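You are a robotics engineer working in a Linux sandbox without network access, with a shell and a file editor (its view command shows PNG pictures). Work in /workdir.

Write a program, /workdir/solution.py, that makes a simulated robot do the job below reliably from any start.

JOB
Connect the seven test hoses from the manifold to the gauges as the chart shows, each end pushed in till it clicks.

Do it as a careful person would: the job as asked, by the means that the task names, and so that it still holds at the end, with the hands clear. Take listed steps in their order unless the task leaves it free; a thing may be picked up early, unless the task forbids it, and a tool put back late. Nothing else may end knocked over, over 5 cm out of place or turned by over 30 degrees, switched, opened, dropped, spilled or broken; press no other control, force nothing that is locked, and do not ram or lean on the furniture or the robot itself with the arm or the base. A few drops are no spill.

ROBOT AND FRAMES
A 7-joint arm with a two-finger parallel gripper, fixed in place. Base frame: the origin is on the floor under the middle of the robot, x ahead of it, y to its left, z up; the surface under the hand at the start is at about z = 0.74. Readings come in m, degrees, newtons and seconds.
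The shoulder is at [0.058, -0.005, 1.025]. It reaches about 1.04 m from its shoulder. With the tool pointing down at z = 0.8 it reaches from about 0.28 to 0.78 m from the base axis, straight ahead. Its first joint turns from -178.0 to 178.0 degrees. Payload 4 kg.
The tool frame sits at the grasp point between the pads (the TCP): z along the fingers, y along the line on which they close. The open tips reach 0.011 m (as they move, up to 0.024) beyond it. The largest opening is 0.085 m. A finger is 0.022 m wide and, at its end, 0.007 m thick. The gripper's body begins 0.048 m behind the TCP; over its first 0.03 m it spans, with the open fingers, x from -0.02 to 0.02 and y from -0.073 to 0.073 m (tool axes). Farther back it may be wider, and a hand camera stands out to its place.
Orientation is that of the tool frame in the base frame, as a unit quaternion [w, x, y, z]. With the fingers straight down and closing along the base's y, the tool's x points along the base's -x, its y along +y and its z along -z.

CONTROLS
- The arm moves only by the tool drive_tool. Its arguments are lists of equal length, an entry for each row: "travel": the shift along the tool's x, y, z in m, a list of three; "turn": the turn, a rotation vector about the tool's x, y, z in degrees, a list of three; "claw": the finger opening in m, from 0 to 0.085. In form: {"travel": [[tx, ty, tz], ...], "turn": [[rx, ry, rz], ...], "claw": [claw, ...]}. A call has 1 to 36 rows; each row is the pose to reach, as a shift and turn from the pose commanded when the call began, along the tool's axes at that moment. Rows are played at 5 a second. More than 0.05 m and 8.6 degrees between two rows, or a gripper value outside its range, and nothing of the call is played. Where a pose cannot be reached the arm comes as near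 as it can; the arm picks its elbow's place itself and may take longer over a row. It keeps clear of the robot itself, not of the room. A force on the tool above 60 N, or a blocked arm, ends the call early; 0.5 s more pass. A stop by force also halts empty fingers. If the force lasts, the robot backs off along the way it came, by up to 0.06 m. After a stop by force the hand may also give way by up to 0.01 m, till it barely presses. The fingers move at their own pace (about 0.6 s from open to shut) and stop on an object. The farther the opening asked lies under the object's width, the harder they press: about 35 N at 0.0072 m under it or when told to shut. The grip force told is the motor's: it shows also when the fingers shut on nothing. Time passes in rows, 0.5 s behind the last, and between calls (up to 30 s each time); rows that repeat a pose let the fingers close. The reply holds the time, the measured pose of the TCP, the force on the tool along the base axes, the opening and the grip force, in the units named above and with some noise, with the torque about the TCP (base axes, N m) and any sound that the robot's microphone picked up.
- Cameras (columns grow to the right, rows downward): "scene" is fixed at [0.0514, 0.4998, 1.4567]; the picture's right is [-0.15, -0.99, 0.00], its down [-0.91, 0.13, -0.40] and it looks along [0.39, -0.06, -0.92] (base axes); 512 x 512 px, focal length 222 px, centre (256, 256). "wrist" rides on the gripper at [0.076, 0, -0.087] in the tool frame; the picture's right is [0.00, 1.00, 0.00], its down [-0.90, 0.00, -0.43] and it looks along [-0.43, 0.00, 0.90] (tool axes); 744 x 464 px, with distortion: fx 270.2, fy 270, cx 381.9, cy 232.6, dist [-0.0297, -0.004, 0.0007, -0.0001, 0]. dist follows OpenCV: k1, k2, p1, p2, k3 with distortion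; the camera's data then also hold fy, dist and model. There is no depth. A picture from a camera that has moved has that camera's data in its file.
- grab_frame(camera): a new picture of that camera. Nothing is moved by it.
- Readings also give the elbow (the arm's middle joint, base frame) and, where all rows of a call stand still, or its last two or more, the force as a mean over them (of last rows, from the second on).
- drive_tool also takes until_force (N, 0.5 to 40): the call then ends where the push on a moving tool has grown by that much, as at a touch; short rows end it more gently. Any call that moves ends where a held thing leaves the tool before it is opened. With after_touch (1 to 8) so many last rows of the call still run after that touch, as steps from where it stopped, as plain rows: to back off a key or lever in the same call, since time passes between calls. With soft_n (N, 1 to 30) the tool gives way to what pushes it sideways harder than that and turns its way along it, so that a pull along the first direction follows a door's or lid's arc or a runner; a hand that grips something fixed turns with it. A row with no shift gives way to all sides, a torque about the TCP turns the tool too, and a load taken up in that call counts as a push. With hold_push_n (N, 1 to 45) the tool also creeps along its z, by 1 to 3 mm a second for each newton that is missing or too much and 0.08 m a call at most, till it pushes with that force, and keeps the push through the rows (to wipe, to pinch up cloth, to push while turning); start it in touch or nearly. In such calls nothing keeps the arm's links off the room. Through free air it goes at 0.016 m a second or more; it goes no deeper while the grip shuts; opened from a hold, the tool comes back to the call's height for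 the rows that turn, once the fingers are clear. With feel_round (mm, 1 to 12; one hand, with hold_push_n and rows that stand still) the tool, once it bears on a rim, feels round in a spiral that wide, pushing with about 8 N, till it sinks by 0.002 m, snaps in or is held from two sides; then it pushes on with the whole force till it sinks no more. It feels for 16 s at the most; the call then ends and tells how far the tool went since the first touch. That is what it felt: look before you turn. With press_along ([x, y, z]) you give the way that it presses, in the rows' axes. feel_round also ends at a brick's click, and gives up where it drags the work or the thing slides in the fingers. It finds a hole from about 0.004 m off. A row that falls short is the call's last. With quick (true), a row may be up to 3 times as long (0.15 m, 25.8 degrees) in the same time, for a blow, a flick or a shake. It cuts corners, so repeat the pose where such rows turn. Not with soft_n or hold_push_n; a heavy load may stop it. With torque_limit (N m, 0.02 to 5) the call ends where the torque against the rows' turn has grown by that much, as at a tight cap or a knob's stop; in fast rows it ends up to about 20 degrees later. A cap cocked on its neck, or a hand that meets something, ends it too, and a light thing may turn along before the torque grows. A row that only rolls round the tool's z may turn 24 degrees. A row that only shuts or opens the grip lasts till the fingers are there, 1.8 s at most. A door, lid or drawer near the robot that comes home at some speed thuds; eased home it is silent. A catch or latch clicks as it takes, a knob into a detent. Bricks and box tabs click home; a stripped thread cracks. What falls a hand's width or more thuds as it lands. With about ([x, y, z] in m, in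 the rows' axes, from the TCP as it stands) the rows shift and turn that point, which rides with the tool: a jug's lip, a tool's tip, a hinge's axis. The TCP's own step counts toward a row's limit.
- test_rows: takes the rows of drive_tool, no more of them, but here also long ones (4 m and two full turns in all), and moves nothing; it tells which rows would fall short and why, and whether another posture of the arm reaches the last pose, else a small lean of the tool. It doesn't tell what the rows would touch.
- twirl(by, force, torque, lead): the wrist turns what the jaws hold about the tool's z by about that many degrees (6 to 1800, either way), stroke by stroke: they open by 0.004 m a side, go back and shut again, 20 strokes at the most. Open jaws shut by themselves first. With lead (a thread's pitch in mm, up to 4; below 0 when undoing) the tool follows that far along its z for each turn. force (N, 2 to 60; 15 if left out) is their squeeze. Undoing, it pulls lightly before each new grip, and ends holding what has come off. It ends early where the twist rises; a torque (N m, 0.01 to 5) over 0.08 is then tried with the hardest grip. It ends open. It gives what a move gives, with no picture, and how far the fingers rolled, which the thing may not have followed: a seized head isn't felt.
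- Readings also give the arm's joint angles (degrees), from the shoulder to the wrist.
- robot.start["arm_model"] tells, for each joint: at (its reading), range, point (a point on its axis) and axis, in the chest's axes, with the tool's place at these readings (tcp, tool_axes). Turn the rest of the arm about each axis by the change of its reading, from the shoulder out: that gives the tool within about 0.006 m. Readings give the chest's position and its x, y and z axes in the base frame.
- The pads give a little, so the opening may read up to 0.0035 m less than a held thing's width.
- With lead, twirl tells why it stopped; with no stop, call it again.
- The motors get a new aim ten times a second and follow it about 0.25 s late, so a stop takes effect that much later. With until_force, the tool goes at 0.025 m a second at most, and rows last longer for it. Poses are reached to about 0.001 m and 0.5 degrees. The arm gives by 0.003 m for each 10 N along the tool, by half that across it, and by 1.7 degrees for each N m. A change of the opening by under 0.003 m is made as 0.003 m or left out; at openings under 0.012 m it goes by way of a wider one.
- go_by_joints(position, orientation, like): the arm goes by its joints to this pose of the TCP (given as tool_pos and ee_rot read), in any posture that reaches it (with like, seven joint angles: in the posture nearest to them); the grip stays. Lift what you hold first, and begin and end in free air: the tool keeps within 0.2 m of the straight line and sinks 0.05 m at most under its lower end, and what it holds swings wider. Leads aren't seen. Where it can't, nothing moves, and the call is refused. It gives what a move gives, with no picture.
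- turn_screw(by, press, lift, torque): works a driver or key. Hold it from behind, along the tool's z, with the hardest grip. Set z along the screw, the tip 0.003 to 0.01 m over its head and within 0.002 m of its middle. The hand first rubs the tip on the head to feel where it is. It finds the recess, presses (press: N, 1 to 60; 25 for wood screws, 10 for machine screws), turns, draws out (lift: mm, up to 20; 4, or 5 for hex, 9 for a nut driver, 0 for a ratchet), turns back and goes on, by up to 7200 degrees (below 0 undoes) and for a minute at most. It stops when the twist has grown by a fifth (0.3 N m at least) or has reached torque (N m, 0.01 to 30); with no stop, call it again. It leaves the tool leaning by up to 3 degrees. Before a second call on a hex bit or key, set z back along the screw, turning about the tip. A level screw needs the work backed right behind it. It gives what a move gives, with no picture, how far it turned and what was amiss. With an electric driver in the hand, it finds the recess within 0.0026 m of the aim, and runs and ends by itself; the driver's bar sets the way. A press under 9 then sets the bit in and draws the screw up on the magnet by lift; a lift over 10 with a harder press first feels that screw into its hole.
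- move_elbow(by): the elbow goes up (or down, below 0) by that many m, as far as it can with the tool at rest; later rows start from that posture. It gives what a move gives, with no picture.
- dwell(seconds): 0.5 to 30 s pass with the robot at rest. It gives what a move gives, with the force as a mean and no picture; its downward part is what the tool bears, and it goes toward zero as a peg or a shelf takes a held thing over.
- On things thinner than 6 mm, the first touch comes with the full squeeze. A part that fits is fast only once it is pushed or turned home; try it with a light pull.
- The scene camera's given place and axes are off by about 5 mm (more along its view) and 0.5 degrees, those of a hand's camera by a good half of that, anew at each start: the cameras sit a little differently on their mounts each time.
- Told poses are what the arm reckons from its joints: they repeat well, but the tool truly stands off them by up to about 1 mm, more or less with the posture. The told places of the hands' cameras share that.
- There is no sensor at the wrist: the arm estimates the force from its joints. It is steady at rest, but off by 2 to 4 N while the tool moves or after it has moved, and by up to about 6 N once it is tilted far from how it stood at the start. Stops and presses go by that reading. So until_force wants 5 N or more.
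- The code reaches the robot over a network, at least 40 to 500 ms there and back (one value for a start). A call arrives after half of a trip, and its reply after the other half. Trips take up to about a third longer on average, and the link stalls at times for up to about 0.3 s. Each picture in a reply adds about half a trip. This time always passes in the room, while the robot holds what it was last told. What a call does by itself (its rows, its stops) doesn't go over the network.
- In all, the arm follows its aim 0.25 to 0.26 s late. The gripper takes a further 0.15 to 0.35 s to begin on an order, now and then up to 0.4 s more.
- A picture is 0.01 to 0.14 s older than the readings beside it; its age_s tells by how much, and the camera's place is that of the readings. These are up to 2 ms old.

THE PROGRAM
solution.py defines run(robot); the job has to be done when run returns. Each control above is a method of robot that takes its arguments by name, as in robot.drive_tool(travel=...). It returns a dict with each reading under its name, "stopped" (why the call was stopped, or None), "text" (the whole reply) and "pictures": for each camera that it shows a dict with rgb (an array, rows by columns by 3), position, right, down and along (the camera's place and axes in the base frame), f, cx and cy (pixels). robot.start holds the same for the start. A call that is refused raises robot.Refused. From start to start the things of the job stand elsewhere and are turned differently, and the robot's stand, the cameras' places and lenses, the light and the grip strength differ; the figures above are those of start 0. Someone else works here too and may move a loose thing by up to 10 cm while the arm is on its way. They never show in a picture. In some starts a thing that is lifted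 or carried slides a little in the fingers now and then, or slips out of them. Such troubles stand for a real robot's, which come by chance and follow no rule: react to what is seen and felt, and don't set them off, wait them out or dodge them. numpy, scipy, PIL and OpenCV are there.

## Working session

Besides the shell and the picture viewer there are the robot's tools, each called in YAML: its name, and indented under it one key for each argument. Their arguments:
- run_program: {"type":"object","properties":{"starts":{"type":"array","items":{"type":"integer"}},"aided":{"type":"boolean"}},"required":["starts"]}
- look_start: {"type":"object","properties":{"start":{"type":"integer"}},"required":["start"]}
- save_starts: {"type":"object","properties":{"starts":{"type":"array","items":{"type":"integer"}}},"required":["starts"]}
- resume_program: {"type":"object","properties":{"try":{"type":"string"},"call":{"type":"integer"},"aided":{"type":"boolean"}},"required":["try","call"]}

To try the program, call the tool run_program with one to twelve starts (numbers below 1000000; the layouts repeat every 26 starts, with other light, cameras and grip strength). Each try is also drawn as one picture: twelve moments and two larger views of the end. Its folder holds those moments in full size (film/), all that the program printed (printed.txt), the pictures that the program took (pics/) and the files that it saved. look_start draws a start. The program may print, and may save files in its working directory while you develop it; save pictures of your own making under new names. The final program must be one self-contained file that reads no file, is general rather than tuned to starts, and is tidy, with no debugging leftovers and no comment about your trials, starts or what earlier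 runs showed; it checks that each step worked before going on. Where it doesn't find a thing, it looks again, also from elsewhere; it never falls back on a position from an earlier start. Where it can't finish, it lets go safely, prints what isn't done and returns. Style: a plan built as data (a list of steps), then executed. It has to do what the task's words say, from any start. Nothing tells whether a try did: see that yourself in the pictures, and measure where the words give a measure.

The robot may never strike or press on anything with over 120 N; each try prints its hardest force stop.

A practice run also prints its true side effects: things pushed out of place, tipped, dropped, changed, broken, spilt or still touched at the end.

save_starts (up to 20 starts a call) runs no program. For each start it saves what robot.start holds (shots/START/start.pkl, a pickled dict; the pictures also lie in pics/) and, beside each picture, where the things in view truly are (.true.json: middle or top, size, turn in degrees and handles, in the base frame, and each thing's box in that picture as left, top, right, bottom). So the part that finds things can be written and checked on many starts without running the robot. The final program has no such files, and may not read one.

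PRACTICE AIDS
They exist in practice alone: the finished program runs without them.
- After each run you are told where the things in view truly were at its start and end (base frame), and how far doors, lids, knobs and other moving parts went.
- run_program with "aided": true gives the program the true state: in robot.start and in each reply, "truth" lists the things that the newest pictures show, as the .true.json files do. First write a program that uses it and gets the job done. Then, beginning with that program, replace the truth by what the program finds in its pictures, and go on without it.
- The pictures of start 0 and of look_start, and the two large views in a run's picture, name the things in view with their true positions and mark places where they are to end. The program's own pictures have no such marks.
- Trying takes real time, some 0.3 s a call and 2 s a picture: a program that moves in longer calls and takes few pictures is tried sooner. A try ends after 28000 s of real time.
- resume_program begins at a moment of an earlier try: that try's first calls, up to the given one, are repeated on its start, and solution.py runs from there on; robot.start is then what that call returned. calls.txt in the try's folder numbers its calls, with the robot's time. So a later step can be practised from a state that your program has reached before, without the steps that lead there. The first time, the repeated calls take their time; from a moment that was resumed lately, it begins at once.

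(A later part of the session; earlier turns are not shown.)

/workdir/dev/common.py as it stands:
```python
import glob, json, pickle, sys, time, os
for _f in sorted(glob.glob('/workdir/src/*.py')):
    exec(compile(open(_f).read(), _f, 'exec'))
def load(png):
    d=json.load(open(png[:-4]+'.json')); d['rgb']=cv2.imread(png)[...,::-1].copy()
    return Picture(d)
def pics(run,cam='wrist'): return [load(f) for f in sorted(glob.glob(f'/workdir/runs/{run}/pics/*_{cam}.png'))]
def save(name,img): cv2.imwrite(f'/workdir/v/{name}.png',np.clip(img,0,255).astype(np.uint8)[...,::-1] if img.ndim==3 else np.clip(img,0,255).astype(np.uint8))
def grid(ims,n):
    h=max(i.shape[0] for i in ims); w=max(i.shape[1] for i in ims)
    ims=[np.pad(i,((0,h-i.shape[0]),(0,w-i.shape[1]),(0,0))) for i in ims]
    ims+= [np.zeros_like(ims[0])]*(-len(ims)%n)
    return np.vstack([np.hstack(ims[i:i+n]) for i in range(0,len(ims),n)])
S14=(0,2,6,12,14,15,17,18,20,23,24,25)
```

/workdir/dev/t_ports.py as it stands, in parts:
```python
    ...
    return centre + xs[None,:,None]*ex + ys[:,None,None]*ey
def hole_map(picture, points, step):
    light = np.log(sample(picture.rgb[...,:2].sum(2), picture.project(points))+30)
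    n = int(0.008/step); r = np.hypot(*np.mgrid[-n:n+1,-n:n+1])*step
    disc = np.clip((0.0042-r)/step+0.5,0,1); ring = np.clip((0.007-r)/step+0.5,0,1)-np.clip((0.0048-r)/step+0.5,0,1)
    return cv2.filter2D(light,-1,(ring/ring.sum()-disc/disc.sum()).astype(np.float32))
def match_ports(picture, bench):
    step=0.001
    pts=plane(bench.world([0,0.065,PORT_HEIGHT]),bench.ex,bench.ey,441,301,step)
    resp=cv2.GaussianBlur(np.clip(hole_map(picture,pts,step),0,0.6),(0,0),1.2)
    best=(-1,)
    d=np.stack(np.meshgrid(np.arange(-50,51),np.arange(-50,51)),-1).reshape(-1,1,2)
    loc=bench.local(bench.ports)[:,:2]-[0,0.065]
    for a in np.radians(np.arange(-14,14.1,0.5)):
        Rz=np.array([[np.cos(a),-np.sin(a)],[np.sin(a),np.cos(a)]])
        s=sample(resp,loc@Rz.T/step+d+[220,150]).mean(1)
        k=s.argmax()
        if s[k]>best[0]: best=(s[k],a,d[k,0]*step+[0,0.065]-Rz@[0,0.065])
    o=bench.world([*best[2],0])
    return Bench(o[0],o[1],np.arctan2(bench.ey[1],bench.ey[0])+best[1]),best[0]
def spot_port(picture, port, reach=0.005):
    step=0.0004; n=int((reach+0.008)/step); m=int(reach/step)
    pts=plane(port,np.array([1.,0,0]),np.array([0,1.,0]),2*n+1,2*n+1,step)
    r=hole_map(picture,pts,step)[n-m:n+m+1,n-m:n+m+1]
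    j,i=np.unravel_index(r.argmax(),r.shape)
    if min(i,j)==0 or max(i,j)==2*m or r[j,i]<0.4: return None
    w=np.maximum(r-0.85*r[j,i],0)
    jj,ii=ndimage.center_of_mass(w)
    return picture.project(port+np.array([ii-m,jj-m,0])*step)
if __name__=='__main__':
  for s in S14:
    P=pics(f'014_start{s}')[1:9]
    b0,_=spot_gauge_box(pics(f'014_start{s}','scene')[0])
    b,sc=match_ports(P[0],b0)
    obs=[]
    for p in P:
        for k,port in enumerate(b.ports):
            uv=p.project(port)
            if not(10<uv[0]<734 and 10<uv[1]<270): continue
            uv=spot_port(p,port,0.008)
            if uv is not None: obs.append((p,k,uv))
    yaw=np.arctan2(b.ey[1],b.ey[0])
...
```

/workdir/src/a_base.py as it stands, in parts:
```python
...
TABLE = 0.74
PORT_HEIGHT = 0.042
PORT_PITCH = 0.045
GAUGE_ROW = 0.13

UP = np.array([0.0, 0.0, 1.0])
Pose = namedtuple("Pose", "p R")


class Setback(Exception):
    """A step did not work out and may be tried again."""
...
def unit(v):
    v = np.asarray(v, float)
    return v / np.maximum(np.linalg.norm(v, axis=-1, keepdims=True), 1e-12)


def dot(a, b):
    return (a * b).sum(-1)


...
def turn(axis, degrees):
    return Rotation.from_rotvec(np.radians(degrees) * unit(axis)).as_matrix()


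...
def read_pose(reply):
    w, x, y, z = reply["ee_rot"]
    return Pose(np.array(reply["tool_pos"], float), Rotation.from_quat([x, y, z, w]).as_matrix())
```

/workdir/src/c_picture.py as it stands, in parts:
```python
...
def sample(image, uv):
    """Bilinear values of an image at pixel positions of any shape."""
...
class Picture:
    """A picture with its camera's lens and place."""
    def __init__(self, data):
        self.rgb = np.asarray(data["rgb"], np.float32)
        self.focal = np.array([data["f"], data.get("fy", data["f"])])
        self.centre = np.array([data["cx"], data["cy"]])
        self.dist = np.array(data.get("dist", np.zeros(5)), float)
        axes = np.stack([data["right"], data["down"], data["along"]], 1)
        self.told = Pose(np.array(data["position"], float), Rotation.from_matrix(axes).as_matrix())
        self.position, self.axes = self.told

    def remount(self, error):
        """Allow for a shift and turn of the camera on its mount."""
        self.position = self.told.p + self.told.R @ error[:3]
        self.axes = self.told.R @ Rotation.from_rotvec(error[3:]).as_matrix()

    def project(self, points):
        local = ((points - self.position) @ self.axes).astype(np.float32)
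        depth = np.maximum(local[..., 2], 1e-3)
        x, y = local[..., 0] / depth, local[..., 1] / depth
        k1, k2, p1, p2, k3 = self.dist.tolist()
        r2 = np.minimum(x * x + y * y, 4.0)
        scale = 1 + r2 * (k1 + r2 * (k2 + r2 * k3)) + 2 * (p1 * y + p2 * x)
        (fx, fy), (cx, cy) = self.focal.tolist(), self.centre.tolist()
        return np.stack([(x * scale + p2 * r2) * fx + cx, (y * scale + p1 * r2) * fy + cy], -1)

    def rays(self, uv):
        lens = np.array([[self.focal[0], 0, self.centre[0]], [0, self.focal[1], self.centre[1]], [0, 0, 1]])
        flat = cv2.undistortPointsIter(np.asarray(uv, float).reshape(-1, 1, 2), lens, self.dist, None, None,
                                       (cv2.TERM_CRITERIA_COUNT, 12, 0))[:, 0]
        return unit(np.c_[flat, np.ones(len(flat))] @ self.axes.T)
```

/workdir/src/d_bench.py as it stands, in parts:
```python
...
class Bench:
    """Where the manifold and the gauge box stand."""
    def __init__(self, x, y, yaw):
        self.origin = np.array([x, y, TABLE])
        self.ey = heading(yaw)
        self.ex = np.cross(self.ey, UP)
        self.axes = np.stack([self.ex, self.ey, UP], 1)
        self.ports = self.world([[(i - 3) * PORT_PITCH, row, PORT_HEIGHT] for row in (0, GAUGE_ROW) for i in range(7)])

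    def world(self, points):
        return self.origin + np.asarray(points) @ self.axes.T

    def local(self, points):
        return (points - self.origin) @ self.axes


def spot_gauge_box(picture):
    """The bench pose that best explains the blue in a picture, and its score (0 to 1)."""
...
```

```bash
cd /workdir && cat >> src/a_base.py <<'EOF'
def lattice(centre, ex, ey, half_x, half_y, step):
    """A grid of points in a plane, as rows along ey and columns along ex."""
    nx, ny = round(half_x / step), round(half_y / step)
    ys, xs = np.mgrid[-ny:ny + 1, -nx:nx + 1] * step
    return centre + xs[..., None] * ex + ys[..., None] * ey


EOF
python3 - <<'EOF'
import re
p='/workdir/src/d_bench.py'
s=open(p).read()
s=s.replace("        self.origin = np.array([x, y, TABLE])\n","        self.origin = np.array([x, y, TABLE])\n        self.yaw = yaw\n")
s+='''def hole_map(picture, points, step):
    """How much each point of a grid looks like a dark port in its bright nut."""
    light = np.log(sample(picture.rgb[..., :2].sum(2), picture.project(points)) + 30)
    n = int(0.008 / step)
    radius = np.hypot(*np.mgrid[-n:n + 1, -n:n + 1]) * step
    hole, rim, nut = (np.clip((r - radius) / step + 0.5, 0, 1) for r in (0.0042, 0.0048, 0.007))
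    kernel = (nut - rim) / (nut - rim).sum() - hole / hole.sum()
    return cv2.filter2D(light, -1, kernel.astype(np.float32))


def match_ports(picture, rough):
    """The bench pose near a rough one at which the fourteen ports match best, and its score."""
    step, middle = 0.001, np.array([0, GAUGE_ROW / 2, PORT_HEIGHT])
    grid = lattice(rough.world(middle), rough.ex, rough.ey, 0.22, 0.15, step)
    holes = cv2.GaussianBlur(np.clip(hole_map(picture, grid, step), 0, 0.6), (0, 0), 1.5)
    shifts = lattice(np.zeros(2), *np.eye(2), 0.05, 0.05, 0.002).reshape(-1, 2)
    best = (-1,)
    for skew in np.arange(-14, 14.1, 0.75):
        pattern = ((rough.local(rough.ports) - middle) @ turn(UP, skew).T)[:, :2]
        for scale in (0.975, 1.0, 1.025):
            score = sample(holes, (scale * pattern + shifts[:, None] + [0.22, 0.15]) / step).mean(1)
            best = max(best, (score.max(), skew, *shifts[score.argmax()]))
    score, skew, x, y = best
    origin = rough.world(middle + [x, y, 0] - turn(UP, skew) @ middle)
    return Bench(*origin[:2], rough.yaw + np.radians(skew)), score


def spot_port(picture, port, reach):
    """The pixel of the empty port within reach of where it is expected, or None."""
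    step, rim = 0.0004, 20
    grid = lattice(port, *np.eye(3)[:2], reach + rim * step, reach + rim * step, step)
    if not picture.shows(picture.project(grid[::4, ::4])).all():
        return None
    holes, grid = hole_map(picture, grid, step)[rim:-rim, rim:-rim], grid[rim:-rim, rim:-rim]
    if holes[1:-1, 1:-1].max() < max(holes.max(), 0.4):
        return None
    weight = np.maximum(holes - 0.85 * holes.max(), 0)[..., None]
    return picture.project((weight * grid).sum((0, 1)) / weight.sum())


def calibrate(pictures, rough):
    """The bench pose and the hand camera's mounting error that fit the ports seen in all pictures."""
    def misfit(values):
        ports = Bench(*values[:3]).ports
        for picture in pictures:
            picture.remount(values[3:])
        errors = [picture.project(ports[k]) - uv for picture, k, uv in sightings]
        return np.concatenate(errors + [values[3:] * [60, 60, 30, 50, 50, 50]])

    def slopes(values):
        return np.stack([misfit(values + d) - misfit(values - d) for d in 1e-4 * np.eye(9)], 1) / 2e-4

    values = np.r_[rough.origin[:2], rough.yaw, np.zeros(6)]
    for reach in (0.009, 0.004):
        sightings = [(picture, k, spot_port(picture, port, reach))
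                     for picture in pictures for k, port in enumerate(Bench(*values[:3]).ports)]
        sightings = [sighting for sighting in sightings if sighting[2] is not None]
        if len(sightings) < 30:
            raise Setback("too few ports were seen")
        values = optimize.least_squares(misfit, values, slopes, loss="cauchy", f_scale=0.5).x
        error = np.median(abs(misfit(values)))
    if error > 0.5:
        raise Setback("the ports that were seen do not fit together")
    return Bench(*values[:3]), values[3:]


'''
open(p,'w').write(s)
p='/workdir/src/c_picture.py'
s=open(p).read()
s=s.replace('''    def rays(self, uv):''','''    def shows(self, uv):
        """Whether pixels lie in the picture and beside the fingers."""
        return sample(self.clear, uv) > 0.99

    def rays(self, uv):''').replace('''        self.position, self.axes = self.told
''','''        self.position, self.axes = self.told
        self.clear = np.ones(self.rgb.shape[:2], np.float32)
''')
open(p,'w').write(s)
EOF
cat > dev/t_cal.py <<'EOF'
exec(open('/workdir/dev/common.py').read())
out={}
for s in S14:
    P=pics(f'014_start{s}')[1:9]
    for p in P: p.clear[270:,100:650]=0
    t=time.time()
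    b0,_=spot_gauge_box(pics(f'014_start{s}','scene')[0])
    b,sc=match_ports(P[0],b0)
    b,m=calibrate(P,b)
    b2,m2=calibrate([P[i] for i in (0,1,2,7)],b)
    out[s]=(b.origin,b.yaw,m)
    print(s,round(sc,2),b.origin.round(4),np.degrees(b.yaw).round(2),(m[:3]*1000).round(1),np.degrees(m[3:]).round(2),'|',((b2.origin-b.origin)*1000).round(1),((m2-m)[:3]*1000).round(1),round(time.time()-t,1))
pickle.dump(out,open('/workdir/cal14.pkl','wb'))
EOF
python3 dev/t_cal.py
```

```text
0 0.44 [0.3245 0.4812 0.74  ] 45.01 [0.6 0.3 3.8] [-0.11 -0.12  0.15] | [-0. -0.  0.] [-0.3 -0.   0.1] 3.1
2 0.41 [0.4201 0.0598 0.74  ] -0.07 [3.4 1.3 3.7] [ 0.02 -0.41 -0.3 ] | [0.1 0.3 0. ] [-0.5 -0.2  0.1] 2.6
6 0.36 [0.3957 0.4807 0.74  ] 45.03 [ 1.9  0.4 -0.3] [ 0.05 -0.03 -0.37] | [0.  0.1 0. ] [-0.  -0.1 -0. ] 2.9
12 0.44 [0.4675 0.4107 0.74  ] 45.0 [0.4 0.6 1.6] [-0.25 -0.05  0.01] | [ 0.3 -0.2  0. ] [ 0.1 -0.6  0.2] 2.8
14 0.45 [0.3961 0.3382 0.74  ] 45.02 [  6.4   1.  -10.1] [0.1  0.14 0.16] | [ 0.1 -0.   0. ] [-0.3  0.1 -0.2] 3.3
15 0.46 [0.6198 0.0099 0.74  ] -0.0 [ 0.8  2.7 -0.3] [-0.07  0.18  0.06] | [0.  0.1 0. ] [-0.2 -0.  -0.2] 2.9
17 0.42 [ 0.3606 -0.5203  0.74  ] -89.92 [ 2.   1.2 -4.5] [-0.47  0.07  0.12] | [0.  0.1 0. ] [-0.4 -0.6 -0.4] 2.8Traceback (most recent call last):
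  File "/workdir/dev/t_cal.py", line 10, in <module>
    b2,m2=calibrate([P[i] for i in (0,1,2,7)],b)
          ~~~~~~~~~^^^^^^^^^^^^^^^^^^^^^^^^^^^^^
  File "/workdir/src/d_bench.py", line 102, in calibrate
    raise Setback("too few ports were seen")
Setback: too few ports were seen
```

```bash
cd /workdir && sed -i 's/b2,m2=calibrate(\[P\[i\] for i in (0,1,2,7)\],b)/b2,m2=calibrate([P[i] for i in (0,1,2,3,6,7)],b)/' dev/t_cal.py && python3 dev/t_cal.py | tail -5
cat >> dev/common.py <<'EOF'
def cal14(s):
    o,yaw,m=pickle.load(open('/workdir/cal14.pkl','rb'))[s]
    P=pics(f'014_start{s}')[1:]
    for p in P: p.remount(m)
    return Bench(o[0],o[1],yaw),m,P
def truth(s):
    T=[]
    for c in ('scene','wrist'):
        for t in json.load(open(f'/workdir/shots/{s%26}/pics/000_{c}.true.json'))['things']:
            if not any(t['name']==u['name'] and t['centre']==u['centre'] for u in T): T.append(t)
    return T
EOF
python3 - <<'EOF'
exec(open('/workdir/dev/common.py').read())
ims=[]
for s in (0,6,20,25):
    b,m,P=cal14(s)
    for t in [t for t in truth(s) if 'plug' in t['name']][::2][:5]:
        c=np.array(t['centre'])
        side=b.local(c)[0]>0
        for k in ((3,4) if side else (5,6)):
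            g=lattice(c,b.ex*(-1 if side else 1),b.ey,0.05,0.02,0.0003)
            ims.append(sample(P[k].rgb,P[k].project(g)))
save('m',grid(ims,4))
EOF
```

```text
18 0.45 [0.432  0.3739 0.74  ] 44.97 [-0.6  1.8 -1.5] [0.22 0.15 0.07] | [0.  0.1 0. ] [-0.   0.2  0.1] 2.7
20 0.37 [ 0.4195 -0.0417  0.74  ] -0.27 [-1.4  0.4  0.1] [-0.2  -0.17  0.42] | [-0.   0.1  0. ] [-0.1 -0.1 -0.1] 3.8
23 0.41 [0.4311 0.3747 0.74  ] 45.02 [1.2 1.2 4.1] [-0.2  -0.16  0.03] | [0. 0. 0.] [ 0.1 -0.   0.2] 3.0
24 0.41 [ 0.5169 -0.3602  0.74  ] -44.98 [ 1.2 -0.5  3. ] [-0.13  0.17  0.01] | [0. 0. 0.] [0.  0.  0.1] 3.1
25 0.42 [0.4192 0.0602 0.74  ] -0.07 [0.1 1.2 4.6] [ 0.07 -0.01 -0.06] | [0.1 0.1 0. ] [-0.3  0.3  0.2] 3.1
```

View /workdir/v/m.png

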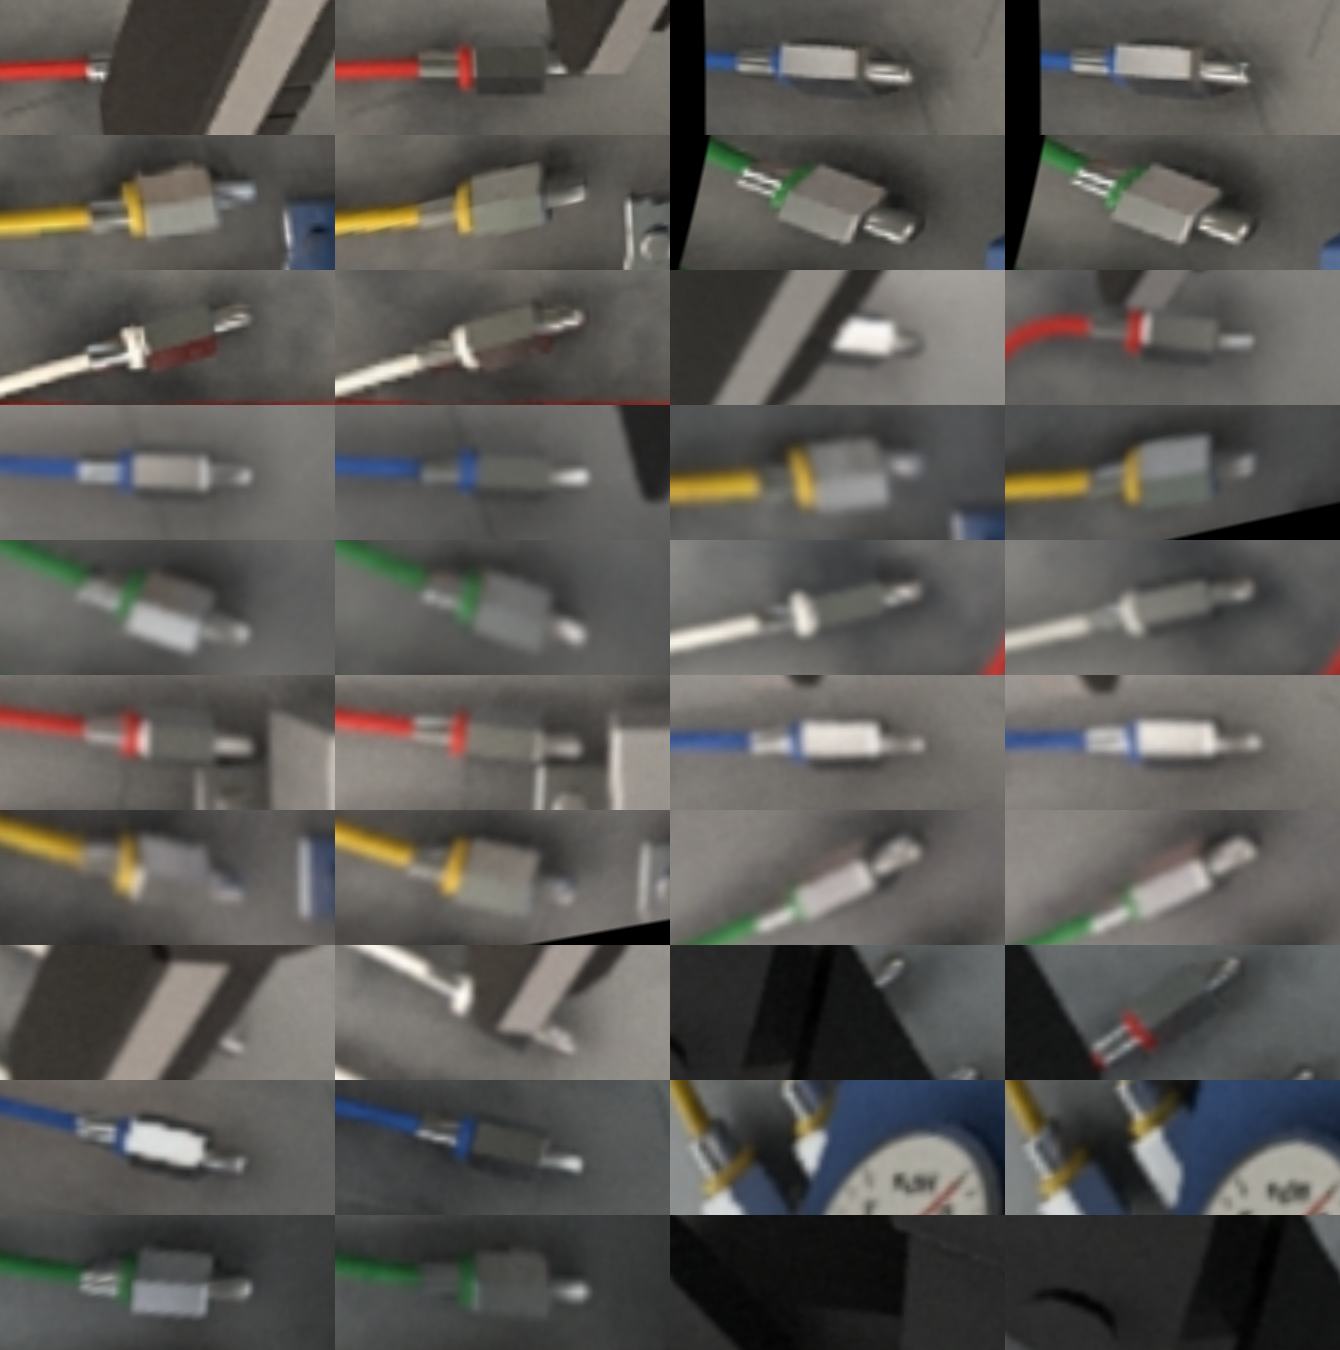

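```bash
cd /workdir
python3 - <<'EOF'
exec(open('/workdir/dev/common.py').read())
np.set_printoptions(suppress=True,linewidth=150)
for s in S14:
    b,m,P=cal14(s)
    p=P[0]
    g=lattice(b.world([0,0.05,0.003]),b.ex,b.ey,0.42,0.13,0.001)
    im=sample(p.rgb,p.project(g)); L=b.local(g)
    side=abs(L[...,0])>0.2
    grey=np.median(im[side],0); gain=grey.mean()/grey
    w=im*gain
    a=w[...,0]-w[...,1]; c=w[...,1]-w[...,2]
    sat=np.hypot(a,c)/(w.max(2)+15); hue=np.degrees(np.arctan2(c,a))%360
    out=[]
    for h in (0,33,75,142,246):
        k=side&(sat>0.3)&(abs((hue-h+180)%360-180)<17)
        if k.sum()>20:
            k&=sat>np.percentile(sat[k],60)
            out.append('%4.0f %.2f %s'%(np.median((hue[k]+20)%360-20),np.median(sat[k]),np.median(w[k],0).astype(int)))
    print(s,grey.round(),out)
EOF
```

```text
0 [122. 117. 109.] ['   3 0.57 [146  55  50]', '  30 0.47 [170  95  51]', '  72 0.46 [176 148  64]', ' 142 0.59 [43 94 53]']
2 [113. 113.  97.] ['   4 0.53 [131  54  48]', '  27 0.46 [157  86  48]', '  70 0.48 [133 108  41]', ' 142 0.57 [ 48 102  60]']
6 [117. 114. 110.] ['   2 0.49 [125  54  52]', '  28 0.44 [160  91  56]', '  71 0.41 [170 146  72]', ' 141 0.50 [ 54 100  63]', ' 246 0.37 [ 55  75 122]']
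12 [133. 119. 108.] ['   3 0.50 [157  71  66]', '  31 0.45 [156  90  50]', '  77 0.47 [182 161  69]', ' 144 0.58 [ 47 102  61]', ' 243 0.40 [ 41  63 106]']
14 [141. 141. 134.] ['   2 0.51 [151  65  63]', '  29 0.45 [195 111  65]', '  70 0.41 [195 167  85]', ' 142 0.49 [ 71 126  82]', ' 245 0.38 [ 59  84 140]']
15 [139. 138. 130.] ['  14 0.34 [142  90  77]', '  27 0.46 [184 102  61]', ' 142 0.56 [ 58 118  71]', ' 244 0.39 [ 62  89 147]']
17 [112. 107.  95.] ['   3 0.51 [118  50  46]', '  28 0.46 [152  82  47]', '  71 0.46 [134 112  46]', ' 141 0.57 [47 98 58]', ' 245 0.41 [ 42  65 112]']
18 [122. 116. 110.] ['   3 0.51 [140  61  57]', '  28 0.47 [164  89  49]', '  71 0.45 [141 117  50]', ' 142 0.52 [ 58 109  69]', ' 244 0.40 [ 49  74 126]']
20 [123. 115. 111.] ['   3 0.45 [143  71  68]', '  26 0.42 [155  91  60]', '  72 0.39 [144 125  65]', ' 142 0.45 [ 64 107  73]', ' 244 0.37 [ 55  77 124]']
23 [124. 122. 114.] ['   3 0.55 [150  59  54]', '  28 0.47 [184  99  54]', '  70 0.43 [182 153  71]', ' 142 0.50 [ 58 106  68]', ' 244 0.40 [ 52  77 128]']
24 [121. 119. 111.] ['   3 0.52 [145  62  57]', '  26 0.44 [164  93  59]', '  70 0.47 [146 120  47]', ' 142 0.50 [ 58 107  69]', ' 245 0.38 [ 55  79 128]']
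25 [104. 103. 101.] ['   1 0.52 [123  51  50]', '  27 0.45 [143  79  46]', '  72 0.48 [106  87  31]', ' 143 0.55 [42 87 53]']
```

```bash
cd /workdir && python3 - <<'EOF'
exec(open('/workdir/dev/common.py').read())
np.set_printoptions(suppress=True,linewidth=150)
# finger outline in tool frame: back-project pixels to the plane x=0.012
for s,pts in ((14,[(323,259),(340,260),(307,274),(296,308),(243,316),(55,463),(400,259),(437,276),(447,308),(493,317),(690,463),(325,396)]),
              (23,[(1075-744,723-464),(1090-744,723-464),(1058-744,738-464),(1046-744,780-464),(985-744,790-464),(800-744,463),(1158-744,723-464),(1263-744,792-464),(1450-744,463)])):
    b,m,P=cal14(s); p=P[8]
    st=pickle.load(open(f'shots/{s}/start.pkl','rb')); a=read_pose(st); w=Picture(st['pictures']['wrist'])
    eye=Pose(a.R.T@(w.position-a.p),a.R.T@w.axes); print(eye.p,eye.R[:,2],p.focal,p.centre)
    p.told=eye; p.remount(m)
    r=p.rays(np.array(pts)); t=(0.011-p.position[0])/r[:,0]
    print(((p.position+r*t[:,None])*1000).round(1))
for s in range(0,26,3):
    st=pickle.load(open(f'shots/{s}/start.pkl','rb')); a=read_pose(st); w=Picture(st['pictures']['wrist'])
    print(s,(a.R.T@(w.position-a.p)).round(4),(a.R.T@w.axes)[:,2].round(3),w.focal,w.centre,w.rgb.shape)
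EOF
```

```text
[ 0.0751 -0.0007 -0.0845] [-0.43102007  0.0001221   0.90234233] [270.2 270. ] [381.9 232.6]
[[ 11.  -22.4  18.3]
 [ 11.  -14.   17.3]
 [ 11.  -27.    5.5]
 [ 11.  -25.6 -16.6]
 [ 11.  -43.4 -20.9]
 [ 11.  -65.1 -68.2]
 [ 11.   14.8  18.2]
 [ 11.   30.    3.9]
 [ 11.   29.9 -16.7]
 [ 11.   45.2 -21.5]
 [ 11.   72.4 -68. ]
 [ 11.   -8.8 -50. ]]
[ 0.0768 -0.0006 -0.087 ] [-0.43162405  0.00169148  0.90205201] [270.2 270. ] [381.9 232.6]
[[ 11.  -22.2  19.5]
 [ 11.  -15.5  19.5]
 [ 11.  -27.1   7.8]
 [ 11.  -25.6 -16.3]
 [ 11.  -43.7 -21. ]
 [ 11.  -65.2 -60.3]
 [ 11.   14.8  19.5]
 [ 11.   43.3 -21.7]
 [ 11.   66.  -60.2]]
0 [ 0.077   0.     -0.0868] [-0.431 -0.001  0.903] [270.2 270. ] [381.9 232.6] (464, 744, 3)
3 [ 0.0766  0.0007 -0.0867] [-0.43   0.     0.903] [270.2 270. ] [381.9 232.6] (464, 744, 3)
6 [ 0.0758 -0.0006 -0.0868] [-0.429 -0.001  0.903] [270.2 270. ] [381.9 232.6] (464, 744, 3)
9 [ 0.0765 -0.0004 -0.0869] [-0.431  0.     0.902] [270.2 270. ] [381.9 232.6] (464, 744, 3)
12 [ 0.0765 -0.0004 -0.0869] [-0.43   0.001  0.903] [270.2 270. ] [381.9 232.6] (464, 744, 3)
15 [ 0.0759 -0.0003 -0.087 ] [-0.431  0.002  0.902] [270.2 270. ] [381.9 232.6] (464, 744, 3)
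18 [ 0.076  -0.0007 -0.0871] [-0.43   0.     0.903] [270.2 270. ] [381.9 232.6] (464, 744, 3)
21 [ 0.0757  0.0004 -0.0866] [-0.431 -0.001  0.902] [270.2 270. ] [381.9 232.6] (464, 744, 3)
24 [ 0.0762  0.0004 -0.0868] [-0.432 -0.001  0.902] [270.2 270. ] [381.9 232.6] (464, 744, 3)
```

```bash
cd /workdir && python3 - <<'EOF'
p='/workdir/src/c_picture.py'
s=open(p).read()
s=s.replace('''    def project(self, points):''','''    def hide_fingers(self, tool, opening):
        """Mark the part of the picture that the gripper covers."""
        outline = np.array([(-2, 22), (9, 22), (17, 7), (17, -14), (33, -18), (64, -70), (-50, -70), (-50, -47),
                            (-7, -47), (-7, -18), (-2, -16)]) / 1000
        for side in (-1, 1):
            points = np.c_[np.full(len(outline), 0.011), side * (outline[:, 0] + opening / 2), outline[:, 1]]
            cv2.fillPoly(self.clear, [self.project(tool.p + points @ tool.R.T).round().astype(np.int32)], 0)

    def project(self, points):''')
s=s.replace('''        self.clear = np.ones(self.rgb.shape[:2], np.float32)
''','''        self.clear = np.ones(self.rgb.shape[:2], np.float32)
        self.maps = {}
''')
s=s.rstrip()+'''

    def tones(self):
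        """Log colours, in which an edge looks the same in light and shade."""
        if "tones" not in self.maps:
            self.maps["tones"] = np.log(cv2.GaussianBlur(self.rgb, (0, 0), 0.6) + 25)
        return self.maps["tones"]

    def tint(self, colour):
        """How strongly each pixel has a hose's colour, from 0 to about 1."""
        if colour not in self.maps:
            rgb = cv2.GaussianBlur(self.rgb, (0, 0), 0.7)
            warm, green = rgb[..., 0] - rgb[..., 1], rgb[..., 1] - rgb[..., 2]
            saturation = np.hypot(warm, green) / (rgb.max(2) + 15)
            if colour in HUES:
                off = abs((np.degrees(np.arctan2(green, warm)) - HUES[colour] + 180) % 360 - 180)
                width = 13 if colour in ("red", "orange") else 24
                tint = np.clip((saturation - 0.06) / 0.33, 0, 1.2) * np.clip((width - off) / 6 + 0.5, 0, 1)
            else:
                level = rgb.min(2) if colour == "white" else rgb.max(2)
                ground = cv2.medianBlur(np.clip(level, 0, 255).astype(np.uint8), 31).astype(np.float32)
                ratio = np.log((level + 15) / (ground + 15))
                room = np.clip(np.log(250 / (ground + 15)), 0.15, 0.5) if colour == "white" else -0.6
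                tint = np.clip(ratio / room, 0, 1.2) * np.clip((0.28 - saturation) / 0.1, 0, 1)
            self.maps[colour] = tint.astype(np.float32)
        return self.maps[colour]


'''
open(p,'w').write(s)
p='/workdir/src/a_base.py'
s=open(p).read()
s=s.replace('''GAUGE_ROW = 0.13
''','''GAUGE_ROW = 0.13
HOSE_LENGTH = 0.33
HUES = {"red": 3, "orange": 28, "yellow": 71, "green": 142, "blue": 245}
''').replace('''Pose = namedtuple("Pose", "p R")
''','''Pose = namedtuple("Pose", "p R")
Plug = namedtuple("Plug", "centre way score")
''')
open(p,'w').write(s)
EOF
cat > src/e_hose.py <<'EOF'
# ---------------------------------------------------------------- hoses and plugs

def across(way):
    """Two unit vectors square to a direction and to each other."""
    first = unit(np.cross(UP + [1e-4, 2e-4, 0], way))
    return first, np.cross(way, first)


def hose_match(pictures, colour, points, ways):
    """How well the pictures show a hose of this colour running through points, from 0 to 1."""
    total, weight = 0.0, 0.0
    for picture in pictures:
        side = 0.005 * unit(np.cross(ways, points - picture.position))
        uv = picture.project(np.stack([points, points + side, points - side]))
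        middle, left, right = sample(picture.tint(colour), uv)
        seen = picture.shows(uv[0])
        total = total + seen * np.sqrt(np.clip(middle - 0.8 * np.maximum(left, right), 0, 1) + 0.01)
        weight = weight + seen
    return ((total + 0.1) / (weight + 0.4)) ** 2


def trace_hose(pictures, colour, start, way, ceiling, length=HOSE_LENGTH, step=0.006, beam=300):
    """Follow a hose in space from one ferrule. Gives its points and how well each was seen."""
    bends = np.radians([0] + [9] * 6 + [19] * 6 + [31] * 6)[:, None]
    around = np.radians([0] + [*range(0, 360, 60), *range(30, 360, 60), *range(0, 360, 60)])[:, None]
    paths, seen, ways, gain = start[None, None], np.ones((1, 1)), way[None], np.zeros(1)
    for _ in range(round(length / step)):
        first, second = (axis[:, None] for axis in across(ways))
        ways = np.cos(bends) * ways[:, None] + np.sin(bends) * (np.cos(around) * first + np.sin(around) * second)
        points = paths[:, -1, None] + step * ways
        match = hose_match(pictures, colour, points, ways)
        height = points[..., 2] - TABLE
        astray = np.maximum(0.002 - height, 0) + np.maximum(height - ceiling, 0)
        gain = (gain[:, None] + match - 0.9 * bends[:, 0] ** 2 - 100 * astray).ravel()
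        points, ways, match = points.reshape(-1, 3), ways.reshape(-1, 3), match.ravel()
        order = np.argsort(-gain)[:8 * beam]
        cells = np.round(np.c_[points[order] / 0.0025, ways[order] / 0.3]) @ 307.0 ** np.arange(6)
        keep = order[np.sort(np.unique(cells, return_index=True)[1])[:beam]]
        parents = keep // len(bends)
        paths = np.concatenate([paths[parents], points[keep, None]], 1)
        seen, ways, gain = np.c_[seen[parents], match[keep]], ways[keep], gain[keep]
    return paths[0], seen[0]


def plug_match(picture, colour, centre, way, roll):
    """How well plug poses explain one picture's colours and edges, from 0 to about 1."""
    sight = centre - picture.position
    side = unit(np.cross(way, sight))
    front = np.cross(way, side)
    axes = np.stack([way, side, front], 1) / 1000
    pixel = np.linalg.norm(sight, axis=1)[:, None, None] / picture.focal[0]
    first, second = across(way)
    twist = (roll - np.arctan2(dot(front, second), dot(front, first)) + np.pi / 6) % (np.pi / 3) - np.pi / 6

    def surface(along, radius, angle):
        """Points on the plug (mm along it, mm from its axis, angle from the side facing the camera)."""
        local = np.stack(np.broadcast_arrays(along, radius * np.sin(angle), radius * np.cos(angle)), -1)
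        return centre[:, None] + local @ axes

    def edge(points, normal):
        uv = picture.project(np.stack([points + pixel * normal[:, None], points - pixel * normal[:, None]]))
        one, other = sample(picture.tones(), uv)
        seen = picture.shows(uv).all(0)
        jump = np.linalg.norm(((one - other) * seen[..., None]).sum(1), axis=1) / np.maximum(seen.sum(1), 1)
        return np.where(seen.any(1), jump / (jump + 0.25), 0.3)

    def tint(points):
        uv = picture.project(points)
        return np.where(picture.shows(uv), np.minimum(sample(picture.tint(colour), uv), 1), 0.3).mean(1)

    quarter, arc = np.pi / 2, np.radians([-55.0, -28, 0, 28, 55])
    corners = [twist[:, None] + np.radians(angle) for angle in (-90, -30, 30, 90)]
    outline = sum(weight * edge(surface(np.array([-6.0, -1, 5, 10]), 8.66, corner), side)
                  for weight, corner in zip((1, 0.5, 0.5, 1), corners))
    for sign in (-1, 1):
        for along, radius in (([17.0, 20, 22], 3.75), ([-23.0, -20, -17], 4.5), ([-27.0, -29, -31], 2.5)):
            outline += 0.5 * edge(surface(np.array(along), radius, sign * quarter), side)
    faces = twist[:, None] + np.radians([-60, -15, 0, 15, 60])
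    outline += edge(surface(13.0, 7.6, faces), way) + 0.5 * edge(surface(-9.0, 7.5, arc), way)
    outline += 0.5 * edge(surface(np.array([24.7, 25, 24.7]), np.array([-1.5, 0, 1.5]), quarter), way)
    stub = np.array([-27.5, -30, -33, -36])
    hose = tint(surface(stub, 0.0, 0.0)) - 0.8 * np.maximum(*(tint(surface(stub, 6.0, a)) for a in (-quarter, quarter)))
    collar = tint(surface(-11.0, 7.0, arc * 1.2))
    metal = tint(surface(np.array([-22.0, -22, -20, -20, -6.5, -6.5]), np.array([4.5] * 4 + [7.5] * 2),
                         np.radians([-15, 15, -30, 30, -40, 40])))
    return 0.5 * outline / 6 + 0.25 * hose + 0.25 * collar - 0.2 * metal


def fit_plug(pictures, colour, centre, way, spread, degrees, lying=False, rounds=9, count=160):
    """Refine a plug's pose against all pictures, by sampling around the best poses so far."""
    random = np.random.default_rng(0)
    axes = np.stack([way, *across(way)])
    mean = np.zeros(6)
    scale = np.array([spread, spread / 2, spread / 2, np.radians(degrees), np.radians(degrees), 0.5])
    if lying:
        scale[[2, 4]] = 0.0005, 0.02
    cover = np.diag(scale ** 2)
    for k in range(rounds):
        tries = random.multivariate_normal(mean, cover, count)
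        centres, ways = centre + tries[:, :3] @ axes, unit(way + tries[:, 3:5] @ axes[1:])
        score = np.mean([plug_match(picture, colour, centres, ways, tries[:, 5]) for picture in pictures], 0)
        lowest = centres[:, 2] + np.minimum(0.013 * ways[:, 2] - 0.006, 0.025 * ways[:, 2] - 0.002)
        score -= 30 * np.maximum(TABLE - lowest, 0)
        best = tries[np.argsort(-score)[:count // 8]]
        cover = 0.75 * (best - mean).T @ (best - mean) / len(best) + 0.15 * cover
        mean = best.mean(0)
    return Plug(centre + mean[:3] @ axes, unit(way + mean[3:5] @ axes[1:]), float(score.max()))


EOF
cat >> dev/common.py <<'EOF'
EYE=Pose(np.array([0.076,0,-0.087]),np.array([[0,-0.9026,-0.4305],[1,0,0],[0,-0.4305,0.9026]]))
def tool_of(p,eye=EYE):
    R=p.told.R@eye.R.T
    return Pose(p.told.p-R@eye.p,R)
def prep14(s):
    b,m,P=cal14(s)
    g=lattice(b.world([0,0.05,0.003]),b.ex,b.ey,0.42,0.1,0.004)
    im=sample(P[0].rgb,P[0].project(g)); grey=np.median(im[abs(b.local(g)[...,0])>0.2],0)
    for k,p in enumerate(P):
        p.rgb*=grey.mean()/grey
        p.hide_fingers(tool_of(p),0.085 if k<8 else (0.03,0.017,0)[k-8])
    return b,m,P
def draw_plug(img,p,pl,col=(255,0,255),z=1):
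    side=unit(np.cross(pl.way,pl.centre-p.position))
    prof=[(-25,4.5),(-13,4.5),(-13,7),(-9,7),(-9,8.2),(13,8.2),(13,3.75),(25,3.75)]
    pts=np.array([pl.centre+(s*pl.way+r*side)/1000 for s,r in prof+[(s,-r) for s,r in prof[::-1]]])
    cv2.polylines(img,[((p.project(pts)+0.5)*z*16-8).astype(np.int32)],True,col,1,cv2.LINE_AA,4)
EOF
python3 - <<'EOF'
exec(open('/workdir/dev/common.py').read())
ims=[]
for s in (0,14,20):
    b,m,P=prep14(s); p=P[4]
    ims.append((p.rgb*(0.5+0.5*p.clear[...,None]))[:400])
    ims.append(np.stack([p.tint('white')*200+p.tint('red')*200+p.tint('yellow')*200,p.tint('white')*200+p.tint('yellow')*200+p.tint('black')*200,p.tint('white')*200+p.tint('black')*200],-1)[:400])
save('m',grid(ims,2))
EOF
```

```text
Traceback (most recent call last):
  File "<stdin>", line 4, in <module>
  File "<string>", line 36, in prep14
IndexError: tuple index out of range
```

View /workdir/v/m.png

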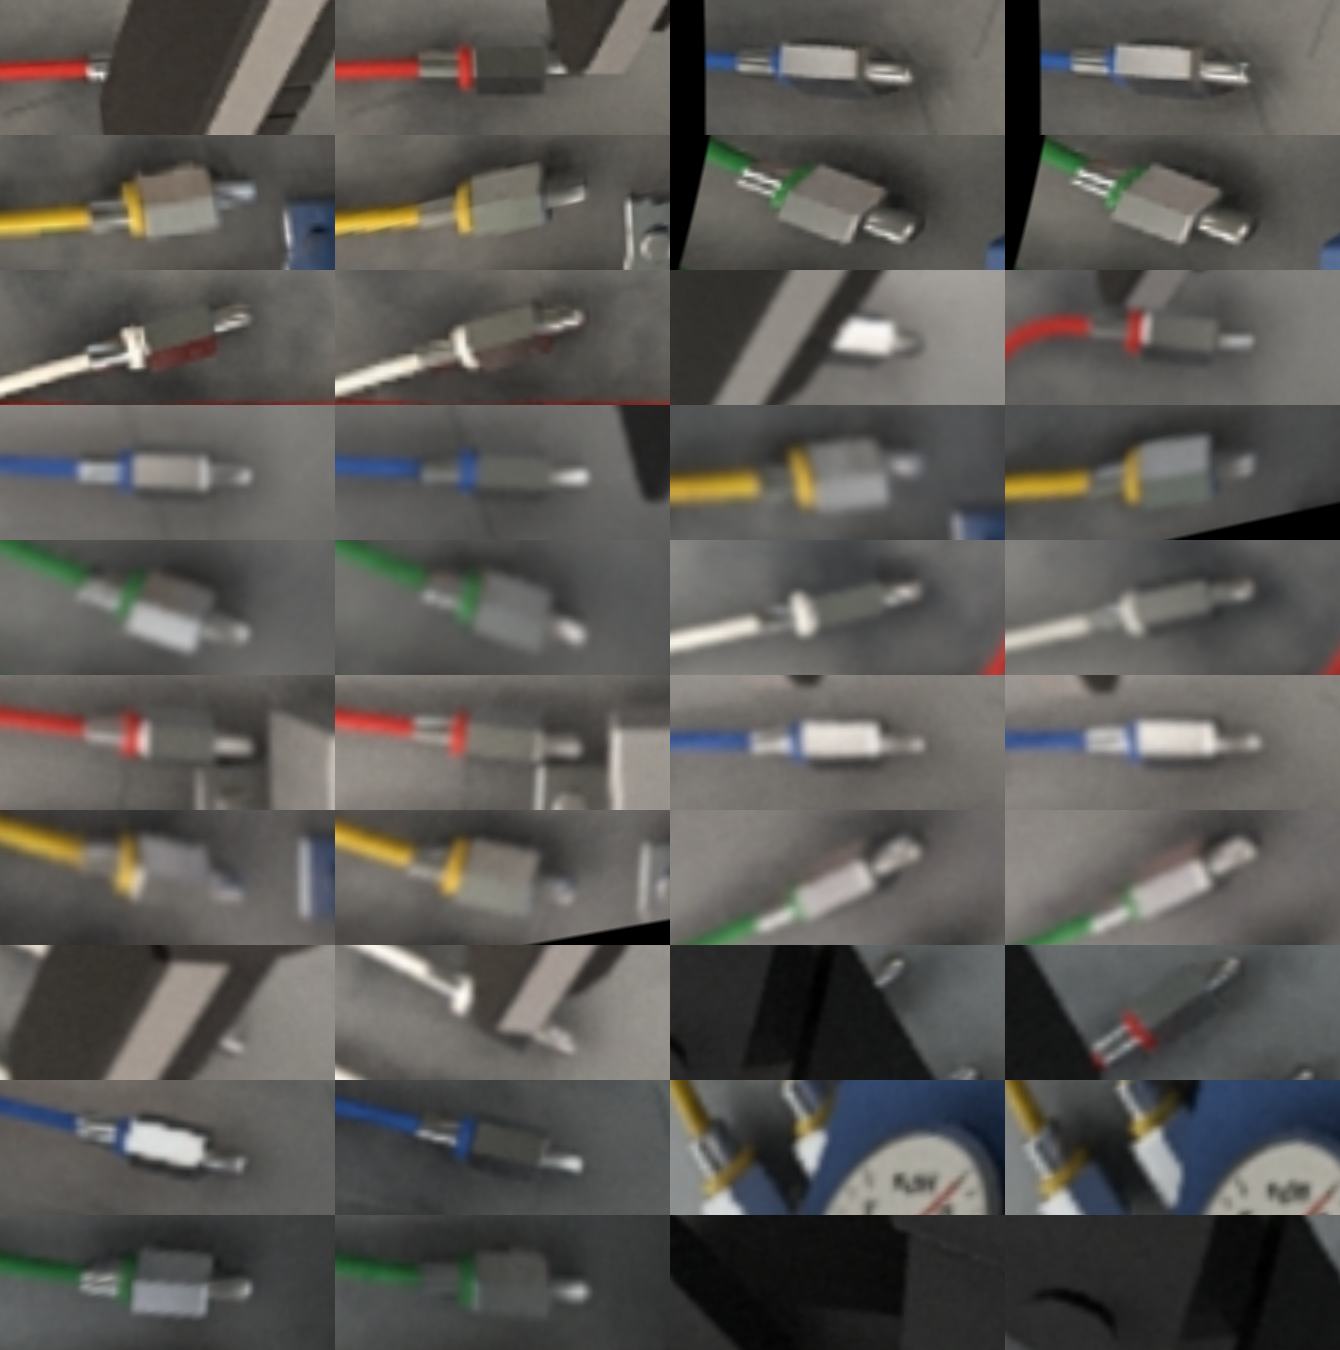

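```bash
cd /workdir && sed -i 's/(0.03,0.017,0)\[k-8\]/(0.03,0.017,0,0)[k-8]/' dev/common.py && python3 - <<'EOF'
exec(open('/workdir/dev/common.py').read())
ims=[]
for s in (0,14,20):
    b,m,P=prep14(s); p=P[4]
    ims.append((p.rgb*(0.5+0.5*p.clear[...,None]))[:400])
    ims.append(np.stack([p.tint('white')*200+p.tint('red')*200+p.tint('yellow')*200,p.tint('white')*200+p.tint('yellow')*200+p.tint('black')*200,p.tint('white')*200+p.tint('black')*200],-1)[:400])
save('m',grid(ims,2))
EOF
```

```text
(no output)
```

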